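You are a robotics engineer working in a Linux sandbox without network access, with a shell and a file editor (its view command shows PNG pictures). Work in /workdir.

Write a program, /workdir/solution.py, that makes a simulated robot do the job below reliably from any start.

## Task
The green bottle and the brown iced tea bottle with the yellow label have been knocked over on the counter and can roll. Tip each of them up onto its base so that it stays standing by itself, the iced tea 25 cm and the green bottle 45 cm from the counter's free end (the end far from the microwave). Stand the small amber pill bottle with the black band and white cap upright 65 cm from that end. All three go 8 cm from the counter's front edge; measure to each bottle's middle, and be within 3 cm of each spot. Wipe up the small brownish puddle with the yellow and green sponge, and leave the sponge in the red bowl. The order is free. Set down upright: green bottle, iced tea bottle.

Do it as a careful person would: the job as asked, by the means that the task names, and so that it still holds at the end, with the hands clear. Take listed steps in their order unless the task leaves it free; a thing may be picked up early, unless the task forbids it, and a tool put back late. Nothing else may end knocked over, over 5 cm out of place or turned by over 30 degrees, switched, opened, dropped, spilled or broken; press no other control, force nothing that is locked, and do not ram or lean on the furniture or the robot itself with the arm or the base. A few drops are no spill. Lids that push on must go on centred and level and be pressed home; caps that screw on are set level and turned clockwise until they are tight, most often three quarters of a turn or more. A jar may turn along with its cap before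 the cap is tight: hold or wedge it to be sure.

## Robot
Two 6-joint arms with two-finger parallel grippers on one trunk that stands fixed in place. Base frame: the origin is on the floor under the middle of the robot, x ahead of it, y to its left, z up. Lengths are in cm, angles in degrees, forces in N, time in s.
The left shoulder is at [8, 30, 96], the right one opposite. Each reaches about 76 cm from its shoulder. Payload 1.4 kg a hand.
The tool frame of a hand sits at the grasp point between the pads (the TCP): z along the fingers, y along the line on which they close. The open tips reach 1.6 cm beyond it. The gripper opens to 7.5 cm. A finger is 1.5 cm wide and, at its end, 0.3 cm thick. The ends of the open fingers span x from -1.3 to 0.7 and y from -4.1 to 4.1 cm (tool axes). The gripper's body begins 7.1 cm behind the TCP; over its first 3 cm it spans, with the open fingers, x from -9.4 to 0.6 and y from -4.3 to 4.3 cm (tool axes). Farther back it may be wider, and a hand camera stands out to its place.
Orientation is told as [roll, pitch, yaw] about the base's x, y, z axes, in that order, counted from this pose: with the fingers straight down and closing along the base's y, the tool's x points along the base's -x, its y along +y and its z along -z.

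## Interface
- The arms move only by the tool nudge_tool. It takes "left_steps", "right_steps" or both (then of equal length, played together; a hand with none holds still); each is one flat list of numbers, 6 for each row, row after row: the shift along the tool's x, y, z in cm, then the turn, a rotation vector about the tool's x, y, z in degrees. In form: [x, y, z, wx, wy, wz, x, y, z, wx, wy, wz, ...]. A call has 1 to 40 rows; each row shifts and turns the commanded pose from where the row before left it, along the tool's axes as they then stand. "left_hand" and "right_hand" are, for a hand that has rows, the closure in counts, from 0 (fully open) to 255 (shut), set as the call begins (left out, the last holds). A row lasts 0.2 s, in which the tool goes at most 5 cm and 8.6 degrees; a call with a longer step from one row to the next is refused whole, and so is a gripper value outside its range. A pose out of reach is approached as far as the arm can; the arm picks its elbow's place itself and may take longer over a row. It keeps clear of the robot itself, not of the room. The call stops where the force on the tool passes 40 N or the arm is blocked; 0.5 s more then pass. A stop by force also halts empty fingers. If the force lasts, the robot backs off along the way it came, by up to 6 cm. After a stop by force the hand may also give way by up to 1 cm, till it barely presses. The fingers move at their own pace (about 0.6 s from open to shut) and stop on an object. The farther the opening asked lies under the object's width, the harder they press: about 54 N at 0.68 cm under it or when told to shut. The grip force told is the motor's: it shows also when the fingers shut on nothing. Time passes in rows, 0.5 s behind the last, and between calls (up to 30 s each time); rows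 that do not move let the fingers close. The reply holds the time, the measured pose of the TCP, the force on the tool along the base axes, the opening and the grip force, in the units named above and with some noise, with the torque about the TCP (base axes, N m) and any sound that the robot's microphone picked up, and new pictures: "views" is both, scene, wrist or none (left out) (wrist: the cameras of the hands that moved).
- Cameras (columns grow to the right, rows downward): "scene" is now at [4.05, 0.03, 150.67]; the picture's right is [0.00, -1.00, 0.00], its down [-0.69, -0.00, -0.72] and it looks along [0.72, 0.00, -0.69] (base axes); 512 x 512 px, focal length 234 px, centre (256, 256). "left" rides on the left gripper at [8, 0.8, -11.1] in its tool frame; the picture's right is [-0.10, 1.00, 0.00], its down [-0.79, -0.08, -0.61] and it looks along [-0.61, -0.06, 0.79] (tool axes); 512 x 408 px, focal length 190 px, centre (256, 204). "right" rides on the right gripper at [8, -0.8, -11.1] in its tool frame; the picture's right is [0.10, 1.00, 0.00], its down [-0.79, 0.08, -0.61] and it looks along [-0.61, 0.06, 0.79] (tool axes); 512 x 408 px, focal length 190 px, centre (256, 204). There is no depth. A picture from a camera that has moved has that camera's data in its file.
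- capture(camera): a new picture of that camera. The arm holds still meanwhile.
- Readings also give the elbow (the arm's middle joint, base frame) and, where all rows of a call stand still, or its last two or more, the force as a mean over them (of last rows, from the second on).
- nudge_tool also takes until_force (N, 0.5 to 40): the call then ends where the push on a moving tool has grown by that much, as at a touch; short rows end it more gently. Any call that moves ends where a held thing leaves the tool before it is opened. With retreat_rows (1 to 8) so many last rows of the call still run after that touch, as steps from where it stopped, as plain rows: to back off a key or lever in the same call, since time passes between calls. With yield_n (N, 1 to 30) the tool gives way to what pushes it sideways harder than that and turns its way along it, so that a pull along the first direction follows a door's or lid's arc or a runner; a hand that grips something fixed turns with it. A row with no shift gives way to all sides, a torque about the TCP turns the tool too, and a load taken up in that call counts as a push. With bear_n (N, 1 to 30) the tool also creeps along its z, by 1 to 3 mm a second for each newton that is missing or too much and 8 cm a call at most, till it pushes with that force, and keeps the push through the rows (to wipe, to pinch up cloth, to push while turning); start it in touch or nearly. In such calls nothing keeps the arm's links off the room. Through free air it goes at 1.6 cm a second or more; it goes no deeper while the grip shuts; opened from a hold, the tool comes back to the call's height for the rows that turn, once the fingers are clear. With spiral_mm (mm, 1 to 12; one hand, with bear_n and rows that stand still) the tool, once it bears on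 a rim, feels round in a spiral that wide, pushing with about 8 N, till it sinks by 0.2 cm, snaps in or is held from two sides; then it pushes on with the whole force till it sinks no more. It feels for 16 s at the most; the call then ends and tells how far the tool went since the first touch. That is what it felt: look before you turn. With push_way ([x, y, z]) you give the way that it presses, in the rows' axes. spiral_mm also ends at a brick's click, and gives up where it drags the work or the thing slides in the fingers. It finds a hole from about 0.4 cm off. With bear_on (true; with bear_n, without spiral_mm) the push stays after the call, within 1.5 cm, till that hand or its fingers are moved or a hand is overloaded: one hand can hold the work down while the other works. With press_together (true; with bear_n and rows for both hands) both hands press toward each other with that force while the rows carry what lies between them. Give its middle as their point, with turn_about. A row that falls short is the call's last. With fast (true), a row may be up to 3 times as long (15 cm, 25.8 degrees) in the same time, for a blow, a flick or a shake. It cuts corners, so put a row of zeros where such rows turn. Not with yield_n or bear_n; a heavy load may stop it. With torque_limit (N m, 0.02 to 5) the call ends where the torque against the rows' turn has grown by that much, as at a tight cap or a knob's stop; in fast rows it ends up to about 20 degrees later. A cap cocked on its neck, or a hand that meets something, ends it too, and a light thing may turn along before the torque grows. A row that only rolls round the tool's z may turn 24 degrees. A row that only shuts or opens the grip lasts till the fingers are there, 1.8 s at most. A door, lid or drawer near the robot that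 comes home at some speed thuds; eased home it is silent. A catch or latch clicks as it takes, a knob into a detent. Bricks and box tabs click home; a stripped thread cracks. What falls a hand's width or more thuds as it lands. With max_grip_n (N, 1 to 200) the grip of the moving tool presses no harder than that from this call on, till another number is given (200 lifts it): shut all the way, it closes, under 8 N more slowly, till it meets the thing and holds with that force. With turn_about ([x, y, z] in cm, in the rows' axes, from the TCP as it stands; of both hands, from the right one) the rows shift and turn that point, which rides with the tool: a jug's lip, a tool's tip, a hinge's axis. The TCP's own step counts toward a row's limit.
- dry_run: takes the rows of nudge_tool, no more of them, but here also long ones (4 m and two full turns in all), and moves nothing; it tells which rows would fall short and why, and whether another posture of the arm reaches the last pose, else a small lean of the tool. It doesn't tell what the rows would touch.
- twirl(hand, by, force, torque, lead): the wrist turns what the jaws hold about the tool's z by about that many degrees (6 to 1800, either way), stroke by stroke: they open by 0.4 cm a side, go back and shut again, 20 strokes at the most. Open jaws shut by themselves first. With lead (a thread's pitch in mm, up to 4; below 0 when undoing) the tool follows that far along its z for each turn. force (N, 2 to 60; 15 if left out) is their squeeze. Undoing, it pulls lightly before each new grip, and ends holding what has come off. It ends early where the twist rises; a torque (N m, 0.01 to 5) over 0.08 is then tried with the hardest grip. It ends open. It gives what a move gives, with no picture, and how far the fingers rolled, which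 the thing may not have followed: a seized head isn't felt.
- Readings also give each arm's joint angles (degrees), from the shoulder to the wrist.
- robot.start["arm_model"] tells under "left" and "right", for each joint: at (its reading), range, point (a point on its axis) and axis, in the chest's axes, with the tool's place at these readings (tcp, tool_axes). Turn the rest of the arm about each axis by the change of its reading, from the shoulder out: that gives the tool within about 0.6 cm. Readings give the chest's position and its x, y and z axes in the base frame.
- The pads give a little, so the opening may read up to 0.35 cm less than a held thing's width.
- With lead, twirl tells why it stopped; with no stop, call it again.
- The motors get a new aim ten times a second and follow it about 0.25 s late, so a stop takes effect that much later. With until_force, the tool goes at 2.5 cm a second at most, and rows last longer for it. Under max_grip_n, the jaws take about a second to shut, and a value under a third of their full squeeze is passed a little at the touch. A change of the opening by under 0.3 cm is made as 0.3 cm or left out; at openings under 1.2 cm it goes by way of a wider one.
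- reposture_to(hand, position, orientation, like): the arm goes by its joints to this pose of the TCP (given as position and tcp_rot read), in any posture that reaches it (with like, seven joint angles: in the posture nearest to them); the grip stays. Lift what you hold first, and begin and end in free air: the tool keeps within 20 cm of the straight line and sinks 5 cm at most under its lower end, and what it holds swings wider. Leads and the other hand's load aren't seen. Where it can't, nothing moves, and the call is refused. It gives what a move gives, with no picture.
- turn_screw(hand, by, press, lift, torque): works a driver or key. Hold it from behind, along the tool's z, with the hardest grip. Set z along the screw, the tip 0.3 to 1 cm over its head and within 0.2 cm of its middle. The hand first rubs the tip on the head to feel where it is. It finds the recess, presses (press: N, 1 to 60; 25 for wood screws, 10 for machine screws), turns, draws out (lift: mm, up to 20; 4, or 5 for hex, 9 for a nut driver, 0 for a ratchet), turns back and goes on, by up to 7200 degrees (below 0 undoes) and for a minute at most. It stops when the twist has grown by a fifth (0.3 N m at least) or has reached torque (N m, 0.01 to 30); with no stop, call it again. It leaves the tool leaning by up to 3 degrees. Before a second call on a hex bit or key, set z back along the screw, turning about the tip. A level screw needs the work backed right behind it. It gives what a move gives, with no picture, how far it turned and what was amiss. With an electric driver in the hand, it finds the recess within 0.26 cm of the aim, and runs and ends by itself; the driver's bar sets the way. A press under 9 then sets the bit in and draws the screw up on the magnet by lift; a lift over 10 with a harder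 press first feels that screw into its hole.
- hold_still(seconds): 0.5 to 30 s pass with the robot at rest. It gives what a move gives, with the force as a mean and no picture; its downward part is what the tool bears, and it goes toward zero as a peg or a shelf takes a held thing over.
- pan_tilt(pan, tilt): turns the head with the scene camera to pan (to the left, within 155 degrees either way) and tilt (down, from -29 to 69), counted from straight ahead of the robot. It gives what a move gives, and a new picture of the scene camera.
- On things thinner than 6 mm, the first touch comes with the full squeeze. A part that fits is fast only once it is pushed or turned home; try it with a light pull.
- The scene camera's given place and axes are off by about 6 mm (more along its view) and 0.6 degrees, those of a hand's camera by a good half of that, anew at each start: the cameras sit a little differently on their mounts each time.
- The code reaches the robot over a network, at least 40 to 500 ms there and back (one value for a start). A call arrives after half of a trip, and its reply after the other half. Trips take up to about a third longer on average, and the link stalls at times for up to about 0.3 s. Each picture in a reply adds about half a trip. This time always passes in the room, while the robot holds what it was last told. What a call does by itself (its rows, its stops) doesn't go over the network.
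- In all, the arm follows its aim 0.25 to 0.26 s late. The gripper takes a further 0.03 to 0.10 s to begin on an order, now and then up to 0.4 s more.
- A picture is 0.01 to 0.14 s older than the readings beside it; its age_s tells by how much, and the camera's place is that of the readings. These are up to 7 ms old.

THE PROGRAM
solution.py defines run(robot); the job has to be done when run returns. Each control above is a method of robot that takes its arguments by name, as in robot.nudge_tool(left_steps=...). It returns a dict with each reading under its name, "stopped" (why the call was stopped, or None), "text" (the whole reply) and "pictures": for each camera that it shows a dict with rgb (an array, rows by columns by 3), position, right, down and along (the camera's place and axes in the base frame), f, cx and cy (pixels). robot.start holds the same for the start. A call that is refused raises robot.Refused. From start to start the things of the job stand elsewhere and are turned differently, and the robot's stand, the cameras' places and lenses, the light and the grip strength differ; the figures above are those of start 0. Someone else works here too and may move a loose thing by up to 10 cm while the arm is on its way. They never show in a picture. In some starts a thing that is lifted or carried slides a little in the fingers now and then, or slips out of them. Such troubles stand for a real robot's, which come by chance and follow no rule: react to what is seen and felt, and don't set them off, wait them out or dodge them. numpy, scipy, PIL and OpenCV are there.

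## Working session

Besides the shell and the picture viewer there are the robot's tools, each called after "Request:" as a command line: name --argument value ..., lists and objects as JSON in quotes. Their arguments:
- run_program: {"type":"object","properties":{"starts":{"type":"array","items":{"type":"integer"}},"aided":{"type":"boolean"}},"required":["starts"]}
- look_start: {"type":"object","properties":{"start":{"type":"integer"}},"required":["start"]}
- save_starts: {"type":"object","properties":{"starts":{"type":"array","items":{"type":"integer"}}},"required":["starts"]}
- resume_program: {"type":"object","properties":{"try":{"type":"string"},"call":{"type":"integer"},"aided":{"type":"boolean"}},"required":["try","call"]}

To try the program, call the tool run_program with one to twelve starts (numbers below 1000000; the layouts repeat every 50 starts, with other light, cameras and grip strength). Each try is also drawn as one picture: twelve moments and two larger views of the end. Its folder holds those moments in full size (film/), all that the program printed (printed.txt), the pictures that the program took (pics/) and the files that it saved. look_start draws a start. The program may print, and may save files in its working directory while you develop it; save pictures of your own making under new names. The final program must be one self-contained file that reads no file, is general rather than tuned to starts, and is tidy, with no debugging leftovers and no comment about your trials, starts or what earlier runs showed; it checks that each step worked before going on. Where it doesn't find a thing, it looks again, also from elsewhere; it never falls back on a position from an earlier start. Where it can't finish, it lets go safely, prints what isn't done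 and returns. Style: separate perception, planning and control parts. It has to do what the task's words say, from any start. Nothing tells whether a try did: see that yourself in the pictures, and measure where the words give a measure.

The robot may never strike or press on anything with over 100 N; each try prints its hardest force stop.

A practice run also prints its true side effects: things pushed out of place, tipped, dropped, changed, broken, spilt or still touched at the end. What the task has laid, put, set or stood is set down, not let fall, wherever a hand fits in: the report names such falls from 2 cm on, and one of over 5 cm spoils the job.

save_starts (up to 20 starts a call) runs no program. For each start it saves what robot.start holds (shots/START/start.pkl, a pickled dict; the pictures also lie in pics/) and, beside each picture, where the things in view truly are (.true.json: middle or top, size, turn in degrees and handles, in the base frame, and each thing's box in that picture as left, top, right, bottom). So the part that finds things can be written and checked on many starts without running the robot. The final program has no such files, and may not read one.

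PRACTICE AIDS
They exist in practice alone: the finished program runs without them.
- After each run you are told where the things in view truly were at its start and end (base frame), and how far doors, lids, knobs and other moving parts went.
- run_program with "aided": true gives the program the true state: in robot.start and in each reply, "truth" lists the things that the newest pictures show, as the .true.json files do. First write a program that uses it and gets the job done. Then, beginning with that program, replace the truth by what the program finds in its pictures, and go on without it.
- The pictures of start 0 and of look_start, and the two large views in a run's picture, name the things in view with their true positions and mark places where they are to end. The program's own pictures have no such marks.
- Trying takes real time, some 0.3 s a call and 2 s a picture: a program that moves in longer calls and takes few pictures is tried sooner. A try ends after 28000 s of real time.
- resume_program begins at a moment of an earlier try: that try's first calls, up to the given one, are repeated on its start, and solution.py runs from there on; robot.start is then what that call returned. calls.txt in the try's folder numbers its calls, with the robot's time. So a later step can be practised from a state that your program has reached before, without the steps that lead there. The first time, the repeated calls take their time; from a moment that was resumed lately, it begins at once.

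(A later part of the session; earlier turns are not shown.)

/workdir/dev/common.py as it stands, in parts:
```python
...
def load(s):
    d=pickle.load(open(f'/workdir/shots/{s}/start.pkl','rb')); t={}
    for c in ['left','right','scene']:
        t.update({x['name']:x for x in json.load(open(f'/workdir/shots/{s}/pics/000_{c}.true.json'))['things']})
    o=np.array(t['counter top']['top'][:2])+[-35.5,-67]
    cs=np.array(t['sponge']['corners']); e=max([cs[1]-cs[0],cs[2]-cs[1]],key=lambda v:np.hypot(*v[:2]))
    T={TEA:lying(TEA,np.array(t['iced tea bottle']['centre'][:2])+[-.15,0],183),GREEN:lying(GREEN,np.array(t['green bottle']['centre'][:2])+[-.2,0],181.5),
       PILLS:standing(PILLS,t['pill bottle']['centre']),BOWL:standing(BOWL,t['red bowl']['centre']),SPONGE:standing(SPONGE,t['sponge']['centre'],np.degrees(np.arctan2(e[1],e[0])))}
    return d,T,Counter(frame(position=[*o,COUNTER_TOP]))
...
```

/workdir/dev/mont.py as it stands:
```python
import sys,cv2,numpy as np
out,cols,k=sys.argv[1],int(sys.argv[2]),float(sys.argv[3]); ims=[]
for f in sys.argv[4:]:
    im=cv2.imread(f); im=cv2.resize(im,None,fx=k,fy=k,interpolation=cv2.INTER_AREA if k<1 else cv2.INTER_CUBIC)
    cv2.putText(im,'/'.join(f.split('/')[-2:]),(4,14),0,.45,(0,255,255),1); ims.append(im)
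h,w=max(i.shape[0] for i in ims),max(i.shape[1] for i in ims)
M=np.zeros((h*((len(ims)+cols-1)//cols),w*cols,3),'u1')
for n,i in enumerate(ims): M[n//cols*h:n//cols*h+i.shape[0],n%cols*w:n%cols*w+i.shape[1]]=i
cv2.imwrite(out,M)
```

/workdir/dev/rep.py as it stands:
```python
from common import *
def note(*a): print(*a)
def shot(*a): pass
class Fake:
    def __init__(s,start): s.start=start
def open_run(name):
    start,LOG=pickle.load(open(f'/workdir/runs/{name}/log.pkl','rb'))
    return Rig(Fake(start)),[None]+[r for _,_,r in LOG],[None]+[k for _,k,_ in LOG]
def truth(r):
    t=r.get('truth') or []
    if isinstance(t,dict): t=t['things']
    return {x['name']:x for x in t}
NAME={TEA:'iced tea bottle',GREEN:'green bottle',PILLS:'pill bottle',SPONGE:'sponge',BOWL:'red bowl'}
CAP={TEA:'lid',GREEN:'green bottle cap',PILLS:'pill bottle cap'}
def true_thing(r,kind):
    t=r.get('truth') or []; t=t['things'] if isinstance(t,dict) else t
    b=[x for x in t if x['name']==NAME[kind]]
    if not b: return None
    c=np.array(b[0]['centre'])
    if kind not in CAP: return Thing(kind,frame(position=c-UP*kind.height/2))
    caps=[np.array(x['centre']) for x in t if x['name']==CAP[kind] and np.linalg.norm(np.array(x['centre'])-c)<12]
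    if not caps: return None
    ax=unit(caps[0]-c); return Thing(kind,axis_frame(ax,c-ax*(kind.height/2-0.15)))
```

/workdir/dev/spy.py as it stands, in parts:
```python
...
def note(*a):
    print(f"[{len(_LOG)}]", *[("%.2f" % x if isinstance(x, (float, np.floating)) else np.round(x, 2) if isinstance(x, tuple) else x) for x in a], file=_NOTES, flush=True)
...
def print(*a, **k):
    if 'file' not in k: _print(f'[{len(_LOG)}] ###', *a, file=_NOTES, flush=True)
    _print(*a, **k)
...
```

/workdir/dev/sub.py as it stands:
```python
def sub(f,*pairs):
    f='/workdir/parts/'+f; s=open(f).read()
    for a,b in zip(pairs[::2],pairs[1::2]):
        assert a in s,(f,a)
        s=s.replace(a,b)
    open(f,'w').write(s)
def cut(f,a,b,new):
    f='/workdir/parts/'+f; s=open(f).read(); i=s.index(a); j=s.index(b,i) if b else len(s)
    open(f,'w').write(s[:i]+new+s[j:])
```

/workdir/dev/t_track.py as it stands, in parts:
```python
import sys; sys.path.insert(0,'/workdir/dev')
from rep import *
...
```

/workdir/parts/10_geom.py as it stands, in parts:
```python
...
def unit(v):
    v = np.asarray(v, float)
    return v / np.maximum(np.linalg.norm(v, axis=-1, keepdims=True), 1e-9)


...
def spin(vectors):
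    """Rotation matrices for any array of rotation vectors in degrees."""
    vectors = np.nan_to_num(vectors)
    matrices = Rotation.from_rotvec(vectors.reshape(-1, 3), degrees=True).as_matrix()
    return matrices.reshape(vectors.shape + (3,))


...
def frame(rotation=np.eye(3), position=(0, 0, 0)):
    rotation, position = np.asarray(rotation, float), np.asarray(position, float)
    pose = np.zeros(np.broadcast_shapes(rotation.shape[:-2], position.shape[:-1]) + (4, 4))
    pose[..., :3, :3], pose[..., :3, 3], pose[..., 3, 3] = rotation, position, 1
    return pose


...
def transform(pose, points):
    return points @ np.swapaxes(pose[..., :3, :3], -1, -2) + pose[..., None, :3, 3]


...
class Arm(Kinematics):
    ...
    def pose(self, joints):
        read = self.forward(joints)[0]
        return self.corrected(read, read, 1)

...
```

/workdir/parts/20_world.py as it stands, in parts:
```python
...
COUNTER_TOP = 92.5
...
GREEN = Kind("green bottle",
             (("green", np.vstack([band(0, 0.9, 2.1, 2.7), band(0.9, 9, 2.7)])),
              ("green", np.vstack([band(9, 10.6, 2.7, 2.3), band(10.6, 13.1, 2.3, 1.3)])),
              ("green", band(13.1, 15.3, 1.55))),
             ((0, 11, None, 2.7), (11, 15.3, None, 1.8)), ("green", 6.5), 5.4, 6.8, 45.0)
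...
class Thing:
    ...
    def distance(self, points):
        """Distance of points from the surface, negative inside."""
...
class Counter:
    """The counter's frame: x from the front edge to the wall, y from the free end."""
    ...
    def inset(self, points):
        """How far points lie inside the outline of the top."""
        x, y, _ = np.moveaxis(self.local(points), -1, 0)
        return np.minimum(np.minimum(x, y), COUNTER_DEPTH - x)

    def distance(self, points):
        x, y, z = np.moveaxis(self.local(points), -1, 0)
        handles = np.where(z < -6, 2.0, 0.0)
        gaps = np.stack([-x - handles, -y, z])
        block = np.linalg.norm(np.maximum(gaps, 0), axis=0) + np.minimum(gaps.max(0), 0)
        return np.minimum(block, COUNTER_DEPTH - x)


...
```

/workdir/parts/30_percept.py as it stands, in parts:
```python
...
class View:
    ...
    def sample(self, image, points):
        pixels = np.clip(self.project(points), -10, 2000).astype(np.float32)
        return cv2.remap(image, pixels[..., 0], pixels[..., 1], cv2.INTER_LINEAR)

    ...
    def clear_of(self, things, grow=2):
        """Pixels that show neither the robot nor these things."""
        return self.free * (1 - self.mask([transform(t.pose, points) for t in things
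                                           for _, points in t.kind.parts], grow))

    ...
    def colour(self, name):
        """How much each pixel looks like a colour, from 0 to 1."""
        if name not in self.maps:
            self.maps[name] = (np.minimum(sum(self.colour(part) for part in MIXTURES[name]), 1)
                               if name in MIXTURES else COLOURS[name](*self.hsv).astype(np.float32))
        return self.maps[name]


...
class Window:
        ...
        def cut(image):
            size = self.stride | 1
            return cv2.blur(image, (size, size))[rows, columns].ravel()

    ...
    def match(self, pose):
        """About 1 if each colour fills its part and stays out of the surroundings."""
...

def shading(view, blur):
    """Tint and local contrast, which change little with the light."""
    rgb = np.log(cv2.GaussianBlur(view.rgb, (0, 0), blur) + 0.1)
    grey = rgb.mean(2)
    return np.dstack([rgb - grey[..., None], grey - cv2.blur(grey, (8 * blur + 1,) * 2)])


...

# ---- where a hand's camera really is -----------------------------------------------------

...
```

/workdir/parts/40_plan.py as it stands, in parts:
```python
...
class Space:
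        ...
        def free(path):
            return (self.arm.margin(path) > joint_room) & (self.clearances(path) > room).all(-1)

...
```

```bash
cd /workdir && export OMP_NUM_THREADS=1 && cat > /tmp/e.py <<'E'
import sys; sys.path.insert(0,'/workdir/dev')
from sub import *
cut('30_percept.py','def shading','# ---- where a hand','''def edges(view, blur):
    """Which way each colour rises at each pixel; about 1 long at clear edges, whatever the light."""
    rgb = np.log(cv2.GaussianBlur(view.rgb, (0, 0), blur) + 0.15)
    rgb -= 0.6 * rgb.mean(2, keepdims=True)
    slopes = [cv2.Sobel(rgb, -1, 1 - axis, axis) * blur for axis in (0, 1)]
    size = np.sqrt(sum(slope**2 for slope in slopes).sum(2, keepdims=True))
    return [slope * view.free[..., None] / (size + 0.15) for slope in slopes]


class Likeness:
    """How a thing looked when it was gripped; later views tell from this how it has slid."""

    BLURS = (6, 3, 1.5)

    def __init__(self, view, thing):
        shown = cv2.erode(view.free, np.ones((7, 7))) * (1 - view.clear_of([thing], 3))
        pixels = np.argwhere(shown > 0.5)[:, ::-1]
        rays = unit(view.rays(np.random.default_rng(0).permutation(pixels)[:1500]))
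        points = view.pose[:3, 3] + rays
        for _ in range(25):
            points += rays * (thing.distance(points)[:, None] - 0.2)
        points = np.vstack([points[thing.distance(points) < 0.3], thing.middle])
        self.points = transform(np.linalg.inv(thing.pose), points)
        self.looks = [self.look(view, points[None], blur) for blur in self.BLURS]

    @staticmethod
    def look(view, points, blur):
        return np.concatenate([view.sample(slope, points) for slope in edges(view, blur)], -1)

    def follow(self, view, tool, load):
        """How the load lies in the tool's frame now; it can slide and turn between the pads."""
        def slid(changes):
            return frame(spin(changes[..., 2:] * [0, 1, 0]), changes[..., [0, 0, 1]] * [1, 0, 1]) @ load.pose

        best = np.zeros(3)
        for blur, looks, reach in zip(self.BLURS, self.looks, (5, 3, 3)):
            steps = np.array(list(product(range(-reach, reach + 1), repeat=3)))
            changes = np.vstack([[0, 0, 0], best + steps * blur * [0.08, 0.08, 0.7]])
            seen = self.look(view, transform(tool @ slid(changes), self.points), blur)
            alike = (seen * looks).sum((1, 2)) / ((looks**2).sum() + 20)
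            best = changes[np.argmax(alike - 0.02 * np.linalg.norm(changes * [1, 1, 0.15], axis=1))]
        note("in hand", len(self.points), best, alike[0], alike.max())
        return Thing(load.kind, slid(best)) if alike.max() > alike[0] + 0.1 else load


''')
E
python3 /tmp/e.py; python3 dev/t_track.py 010_start{21,3,37,34} | sed 's/in hand//; s/  */ /g' | awk '/^010/{printf "\n%s:",$0; next}{printf " |%s",$0}' | cut -c1-230
```

```text
 | mount [ 0.12 -0.68 -0.34] | mount [-0.48 0.16 0.65]
010_start21 green bottle 16: | 1483 [0. 0. 0.] 0.27 0.27 | 1483 [-0.24 0.36 13.65] 0.06 0.23
010_start21 iced tea bottle 37: | 1494 [0. 0. 0.] 0.41 0.41 | 1494 [0. 0. 0.] 0.44 0.44 | 1494 [0. 0. 0.] 0.45 0.45
010_start21 pill bottle 62: | 1466 [ 0.24 -0.24 1.05] 0.77 0.78 | 1466 [ 0.24 -0.24 0. ] 0.77 0.78
010_start21 iced tea bottle 82: | 1501 [0. 0. 0.] 0.82 0.82 | 1501 [0. 0. 0.] 0.74 0.74 | mount [-0.13 0.08 0.03] | mount [0.23 0.51 0.4 ]
010_start3 green bottle 17: | 1497 [0. 0. 0.] 0.39 0.39 | 1497 [ 0. 0.24 -2.1 ] 0.10 0.38
010_start3 iced tea bottle 41: | 1495 [0. 0. 0.] 0.46 0.46 | 1495 [0. 0. 0.] 0.47 0.47
010_start3 iced tea bottle 68: | 1501 [0. 0. 0.] 0.57 0.57 | 1501 [0. 0. 0.] 0.56 0.56
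010_start3 iced tea bottle 94: | 1501 [0. 0. 0.] 0.58 0.58 | 1501 [0. 0. 0.] 0.60 0.60
010_start3 iced tea bottle 120: | 1501 [0. 0. 0.] 0.64 0.64 | 1501 [0. 0. 0.] 0.64 0.64
010_start3 pill bottle 145: | 1501 [0. 0. 0.] 0.78 0.78 | 1501 [0. 0. 0.] 0.78 0.78 | mount [ 0.38 -0.6 -0.15] | mount [-0.84 -0.15 0.62]
010_start37 green bottle 16: | 1499 [0.12 0.24 0. ] 0.22 0.35 | 1499 [-0.12 -0.48 -3.15] 0.25 0.34
010_start37 iced tea bottle 40: | 1499 [0. 0. 0.] 0.30 0.30 | 1499 [0. 0. 0.] 0.27 0.27
010_start37 pill bottle 62: | 1501 [0. 0. 0.] 0.75 0.75 | 1501 [0. 0. 0.] 0.73 0.73 | 1501 [0. 0. 0.] 0.78 0.78 | 1501 [0. 0. 0.] 0.75 0.75
010_start37 pill bottle 171: | 1501 [ 0. -0.12 -1.05] 0.70 0.71 | 1501 [0. 0. 0.] 0.88 0.88 | 1501 [0. 0. 0.] 0.73 0.73 | 1501 [0. 0. 0.] 0.86 0.86 | 1501 [0. 0. 0.] 0.82 0.82
010_start37 pill bottle 198: | 1501 [0. 0. 0.] 0.70 0.70 | 1501 [0. 0. 0.] 0.77 0.77 | 1501 [0. 0. 0.] 0.76 0.76
010_start37 pill bottle 220: | 1501 [0. 0. 0.] 0.73 0.73 | 1501 [0. 0. 0.] 0.78 0.78 | 1501 [0. 0. 0.] 0.77 0.77 | 1501 [0. 0. 0.] 0.83 0.83 | 1501 [0. 0. 0.] 0.76 0.76 | 1501 [0. 0. 0.] 0.83 0.83 | 1501 [0. 0. 0.] 0.74 0.74
010_start37 pill bottle 260: | 1469 [ 0.12 -0.12 0. ] 0.87 0.89 | 1469 [ 0.12 -0.12 0. ] 0.85 0.88 | mount [-0.15 -0.35 0.53] | mount [ 0.21 0.14 -0.17]
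010_start34 green bottle 14: | 1476 [-0.12 0. -1.05] 0.34 0.37 | 1476 [-0.12 0. -1.05] 0.34 0.39
010_start34 iced tea bottle 37: | 1497 [0. 0. 0.] 0.27 0.27 | 1497 [0. 0. 0.] 0.24 0.24
010_start34 pill bottle 60: | 1501 [0. 0. 0.] 0.68 0.68 | 1501 [0. 0. 0.] 0.68 0.68
```

```bash
cd /workdir && export OMP_NUM_THREADS=1 && cd runs/010_start21 && python3 ../../dev/mont.py ../../view/a.png 3 1 $(ls fit_016* | head -1) $(ls fit_018* | head -1) $(ls fit_024* | head -1); cd /workdir; python3 - <<'E'
import sys; sys.path.insert(0,'dev')
from rep import *
rig,R,K=open_run('010_start21')
for n in range(13,27):
    t=true_thing(R[n],GREEN); print(n,t and (t.middle,t.axis), R[n]['left_wrist_force'])
E
```

```text
13 (array([49.45,  2.4 , 95.1 ]), array([-1.  ,  0.  ,  0.01])) [1.4, -1.8, 2.4]
14 (array([48.95,  2.8 , 97.  ]), array([-1.  , -0.01,  0.03])) [-6.1, 5.0, -6.2]
15 (array([48.95,  2.8 , 98.3 ]), array([-1.  , -0.01,  0.03])) [-5.6, 5.1, -4.8]
16 (array([48.95,  2.8 , 98.21]), array([-1.  , -0.01,  0.04])) [-5.4, 4.2, -5.4]
17 (array([ 37.1 ,   1.68, 101.75]), array([ 0.  , -0.14,  0.99])) [8.6, -0.7, -0.5]
18 (array([ 37.1 ,   1.68, 101.75]), array([ 0.  , -0.14,  0.99])) [4.7, 0.0, -2.4]
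19 (array([ 36.5 ,   1.  , 103.25]), array([0., 0., 1.])) [8.1, -0.4, -1.2]
20 (array([ 36.2 ,   0.8 , 102.15]), array([-0.01,  0.  ,  1.  ])) [0.3, 1.5, -0.5]
21 (array([ 36.3 ,   0.7 , 101.35]), array([0., 0., 1.])) [0.4, 1.2, -0.5]
22 (array([ 36.3 ,   0.6 , 100.15]), array([-0.01,  0.  ,  1.  ])) [1.7, 0.7, 2.6]
23 (array([ 36.3 ,   0.4 , 100.15]), array([-0.01,  0.  ,  1.  ])) [-0.2, 2.1, 2.8]
24 (array([ 36.3 ,   0.4 , 100.15]), array([-0.01,  0.  ,  1.  ])) [0.2, 1.5, 2.8]
25 (array([ 36.3 ,   0.4 , 100.05]), array([0., 0., 1.])) [-0.4, -0.2, 0.0]
26 (array([ 36.3 ,   0.4 , 100.05]), array([0., 0., 1.])) [-4.4, -0.6, -0.9]
```

View /workdir/view/a.png

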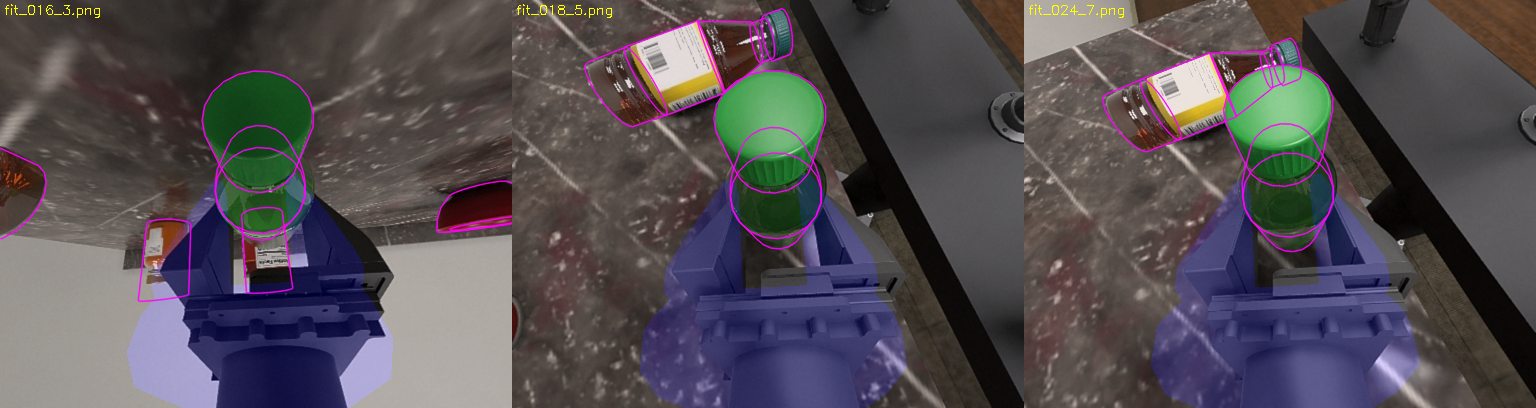

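```bash
cd /workdir && export OMP_NUM_THREADS=1 && cat > /tmp/e.py <<'E'
import sys; sys.path.insert(0,'/workdir/dev')
from sub import *
cut('30_percept.py','def edges','# ---- where a hand','''def edges(view, kind, blur):
    """Which way the colours rise at each pixel; about 1 long at clear edges, whatever the light."""
    rgb = np.log(view.rgb + 0.15)
    image = np.dstack([rgb - 0.6 * rgb.mean(2, keepdims=True), view.colour(kind.marker[0])])
    image = cv2.GaussianBlur(image, (0, 0), blur)
    slopes = [cv2.Sobel(image, -1, 1 - axis, axis) * blur for axis in (0, 1)]
    size = np.sqrt(sum(slope**2 for slope in slopes).sum(2, keepdims=True))
    return [slope * view.free[..., None] / (size + 0.4) for slope in slopes]


class Likeness:
    """How a thing looked when it was gripped; later views tell from this how it has slid."""

    BLURS = (6, 3, 1.5)
    STEP = np.array([0.08, 0.08, 0.4, 0.7, 0.4])    # along the tool's x and z, about its x, y, z
    WIDE = np.array(list(product(range(-6, 7), range(-6, 7), [0], range(-4, 5), [0])))
    NEAR = np.array(list(product((0, -1, 1), repeat=5)))

    def __init__(self, view, thing):
        shown = cv2.erode(view.free, np.ones((7, 7))) * (1 - view.clear_of([thing], 3))
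        pixels = np.argwhere(shown > 0.5)[:, ::-1]
        rays = unit(view.rays(np.random.default_rng(0).permutation(pixels)[:1200]))
        points = view.pose[:3, 3] + rays
        for _ in range(25):
            points += rays * (thing.distance(points)[:, None] - 0.2)
        points = np.vstack([points[thing.distance(points) < 0.3], thing.middle])
        self.points = transform(np.linalg.inv(thing.pose), points)
        self.looks = [[view.sample(slope, points[None]) for slope in edges(view, thing.kind, blur)]
                      for blur in self.BLURS]

    def follow(self, view, tool, load):
        """How the load lies in the tool's frame now."""
        def slid(changes):
            return frame(spin(changes[..., 2:]), changes[..., [0, 0, 1]] * [1, 0, 1]) @ load.pose

        def score(changes, slopes, looks):
            points = transform(tool @ slid(changes), self.points)
            alike = sum((view.sample(slope, points) * look).sum((1, 2)) for slope, look in zip(slopes, looks))
            return alike / (np.square(looks).sum() + 10) - 0.004 * np.linalg.norm(changes / self.STEP, axis=1)

        best = np.zeros(5)
        for blur, looks in zip(self.BLURS, self.looks):
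            slopes = edges(view, load.kind, blur)
            for steps in [self.WIDE] * (blur == self.BLURS[0]) + [self.NEAR / 2] * 3:
                changes = np.vstack([np.zeros(5), best + steps * blur * self.STEP])
                scores = score(changes, slopes, looks)
                best = changes[scores.argmax()]
        note("in hand", len(self.points), best, scores[0], scores.max())
        return Thing(load.kind, slid(best)) if scores.max() > scores[0] + 0.05 else load


''')
E
python3 /tmp/e.py; time python3 dev/t_track.py 010_start{21,3,37,34} | sed 's/in hand//; s/  */ /g; s/0\. 0\. 0\. 0\. 0\./0/g' | awk '/^010/{printf "\n%s:",$0; next}{printf " |%s",$0}' | cut -c1-200
```

```text
 | mount [ 0.12 -0.68 -0.34] | mount [-0.48 0.16 0.65]
010_start21 green bottle 16: | 1184 [ 0. -0.12 0. -0.52 0. ] 0.41 0.44 | 1184 [ 0.18 -0.06 -0.3 0. 0. ] 0.17 0.31
010_start21 iced tea bottle 37: | 1196 [0] 0.49 0.49 | 1196 [0] 0.52 0.52 | 1196 [0] 0.53 0.53
010_start21 pill bottle 62: | 1175 [ 0.3 -0.3 0.9 0.52 -0.3 ] 0.81 0.83 | 1175 [ 0.3 -0.3 0.3 0.52 0.6 ] 0.82 0.84
010_start21 iced tea bottle 82: | 1201 [0] 0.84 0.84 | 1201 [0] 0.74 0.74 | mount [-0.13 0.08 0.03] | mount [0.23 0.51 0.4 ]
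010_start3 green bottle 17: | 1198 [0] 0.51 0.51 | 1198 [-0.24 -0.06 0. -4.2 0.3 ] 0.15 0.47
010_start3 iced tea bottle 41: | 1195 [0] 0.54 0.54 | 1195 [0] 0.55 0.55
010_start3 iced tea bottle 68: | 1201 [0] 0.61 0.61 | 1201 [0] 0.60 0.60
010_start3 iced tea bottle 94: | 1201 [0] 0.61 0.61 | 1201 [0] 0.63 0.63
010_start3 iced tea bottle 120: | 1201 [0] 0.67 0.67 | 1201 [0] 0.66 0.66
010_start3 pill bottle 145: | 1201 [0] 0.79 0.79 | 1201 [0] 0.76 0.76 | mount [ 0.38 -0.6 -0.15] | mount [-0.84 -0.15 0.62]
010_start37 green bottle 16: | 1199 [ 0. -0.06 -0.9 -1.57 0.3 ] 0.28 0.44 | 1199 [ 0. 0. -0.3 -1.05 0.3 ] 0.30 0.43
010_start37 iced tea bottle 40: | 1199 [ 0. 0. -0.3 0. -0.3] 0.32 0.32 | 1199 [0] 0.29 0.29
010_start37 pill bottle 62: | 1201 [0] 0.79 0.79 | 1201 [0] 0.76 0.76 | 1201 [0] 0.85 0.85 | 1201 [0] 0.74 0.74
010_start37 pill bottle 171: | 1201 [0] 0.70 0.70 | 1201 [0] 0.93 0.93 | 1201 [0] 0.73 0.73 | 1201 [0] 0.91 0.91 | 1201 [0] 0.83 0.83
010_start37 pill bottle 198: | 1201 [0] 0.68 0.68 | 1201 [0] 0.83 0.83 | 1201 [0] 0.78 0.78
010_start37 pill bottle 220: | 1201 [0] 0.73 0.73 | 1201 [0] 0.82 0.82 | 1201 [0] 0.81 0.81 | 1201 [0] 0.88 0.88 | 1201 [0] 0.76 0.76 | 1201 [0] 0.89 0.89 | 1201 [ 0.06 -0.06 0. 0.52 0. ] 0.73 0.75
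010_start37 pill bottle 260: | 1175 [ 0.12 -0.12 -0.3 0.52 0. ] 0.91 0.94 | 1175 [ 0.12 -0.12 -0.3 0.52 0. ] 0.91 0.94 | mount [-0.15 -0.35 0.53] | mount [ 0.21 0.14 -0.17]
010_start34 green bottle 14: | 1181 [-0.06 0.06 0. -0.52 0. ] 0.47 0.50 | 1181 [-0.12 0.06 0. -1.05 0. ] 0.45 0.51
010_start34 iced tea bottle 37: | 1198 [0] 0.31 0.31 | 1198 [0] 0.28 0.28
010_start34 pill bottle 60: | 1201 [0] 0.76 0.76 | 1201 [0] 0.68 0.68
real	0m56.715s
user	0m53.937s
sys	0m10.591s
```

```bash
cd /workdir && export OMP_NUM_THREADS=1 && cat > dev/t_sight.py <<'E'
import sys,re; sys.path.insert(0,'/workdir/dev')
from rep import *
def sight(counter,cam):
    local=(np.mgrid[-0.9:0.91:0.3,-0.9:0.31:0.3].reshape(2,-1).T)
    rays=unit(np.pad(local,((0,0),(0,1)),constant_values=1)@np.swapaxes(cam[...,:3,:3],-1,-2))
    reach=(cam[...,2:3,3]-COUNTER_TOP)/np.maximum(-rays[...,2],1e-3)
    hit=cam[...,None,:3,3]+rays*reach[...,None]
    ok=(rays[...,2]<-0.3)&(reach>0)&(reach<35)&(counter.inset(hit)>1.5)
    return (ok*reach**2/np.maximum(-rays[...,2],.3)).sum(-1)*0.06
out=[]
for name in sys.argv[1:]:
    rig,R,K=open_run(name); c=np.array(truth(rig.robot.start)['counter top']['top'])+[-35.5,-67,0]; C=Counter(frame(position=c))
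    for l in open(f'runs/{name}/printed.txt'):
        m=re.match(r'\[(\d+)\] look (\w+)',l)
        if m:
            rig.reply=R[int(m[1])]; h=rig.hands[m[2]]; out.append((sight(C,h.pose@h.mount),'None' in l))
out.sort(); print(' '.join('%d%s'%(a,'N' if b else '') for a,b in out))
E
python3 dev/t_sight.py 010_start{21,3,37,34,5,10}; cat dev/t_plan.py dev/t_scene.py
```

```text
0 0 0 0 0 0 0N 0N 0N 107N 129N 140N 145N 159N 204N 211N 231N 258 261N 261N 274N 278N 287N 295 304N 329N 337N 337 372N 392N 406N 411N 426 459N 463N 468 473N 480N 493 510 511 526 561N 564 569 574 589 594 602 615 616 622 623 632 636 643 663 667 674 676 706 711 714 714 715N 737 747 755 772 781 781 783 790 798 800 800 803 818 819 826 830 833 836 847 848 856 864 866 871 877 878 888 899 910 913 920 934 948 960 960 969 975 976 983 983 996 996 998 1000 1001 1018 1028 1030 1037 1051 1059 1067 1070 1073 1095 1096 1097 1099 1107 1108 1111 1115 1122 1123 1125 1135 1145 1155 1158 1167 1168 1173 1178 1191 1200 1201 1201 1206 1230 1237 1244 1245 1256 1256 1264 1268 1276 1283 1286 1289 1295 1296 1306 1324 1339 1340 1349 1354 1392 1409 1459 1683 1739 1747 1793
from common import *
arms=list(ARMS.values())
def gd(g):
    a=g.grip; return '%s %.2f th%3.0f'%(g.arm.side[0],g.score,np.degrees(np.arccos(-g.tool[2,2])))
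for s in list(range(50))[int(sys.argv[1])::int(sys.argv[2])]:
    w=true_world(s); out='%2d %s'%(s,w.counter.pose[:2,3].round().astype(int))
    for k in (GREEN,TEA,PILLS):
        t0=time.time(); t=w.things[k]; goal=upright_on_spot(w,k); g=best_grasp(arms,w,t,goal)
        out+=' | '+('NONE' if g is None else gd(g)); w.things[k]=standing(k,w.counter.spot(k))
    out+=' %.1fs'%(time.time()-t0); t0=time.time()
    t=w.things[SPONGE]; goal=across_puddle(w); g=best_grasp(arms,w,t,goal)
    out+=' | wipe '+('NONE' if g is None else gd(g))+' %.1fs'%(time.time()-t0); t0=time.time()
    if g:
        B=into_bowl(arms,w); out+=' direct %.2f'%B.best(g.arm,w,g.grip)[1]
        S=stopover(arms,w,t,B); P,sc=S.best(g.arm,w,g.grip)
        if not np.isfinite(sc): out+=' no stopover (%d)'%len(S.poses)
        else:
            t=w.things[SPONGE]=Thing(SPONGE,P[0]@g.grip); out+=' stop %.2f %s %.1fs'%(sc,w.counter.local(t.middle)[:2].round(),time.time()-t0); t0=time.time()
            g=best_grasp(arms,w,t,B)
            if g is None: out+=' NONE'
            else:
                P,sc=B.best(g.arm,w,g.grip); e=Thing(SPONGE,P[0]@g.grip); b=w.things[BOWL]
                out+=' | bowl r%.0f %s rel %.2f h %.1f short %.1f pitch %.0f th %.0f %.1fs'%(np.hypot(*(b.middle-g.arm.base)[:2]),gd(g),sc,e.middle[2]-92.5,np.hypot(*(e.middle-b.middle)[:2]),angle_between(e.axis,UP),np.degrees(np.arccos(-P[0][2,2])),time.time()-t0)
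    print(out,flush=True)
from common import *
for s in ALL[int(sys.argv[1])::int(sys.argv[2])]:
    d,T,C=load(s); p=d['pictures']['scene']; t0=time.time()
    v=View(p,camera_pose(p),robot_parts(d)); c=find_counter(v)
    if c is None: print(s,'no counter'); c=C
    v=View(p,camera_pose(p),robot_parts(d),c)
    out='%4d'%s; F=find_things(v,c,{})
    for k in KINDS:
        vis=(v.mask([transform(T[k].pose,k.outline)])*v.free).sum()/(v.mask([transform(T[k].pose,k.outline)]).sum()+1)
        if k not in F: out+=' | none (vis %.1f)      '%vis; continue
        t=F[k]; m=Window(v,t).match(t.pose)
        e=c.local(t.middle)-C.local(T[k].middle); a=angle_between(t.axis,T[k].axis) if k is not SPONGE else 90-abs(90-angle_between(t.pose[:3,0],T[k].pose[:3,0]))
        out+=' |%s %.2f %4.1f %4.1f %3.0f%s'%(k.name[0],m,e[0],e[1],a,'!!(%.1f)'%vis if a>12 or np.hypot(*e[:2])>3.5 else '')
    print(out,'%.1fs'%(time.time()-t0),flush=True)
```

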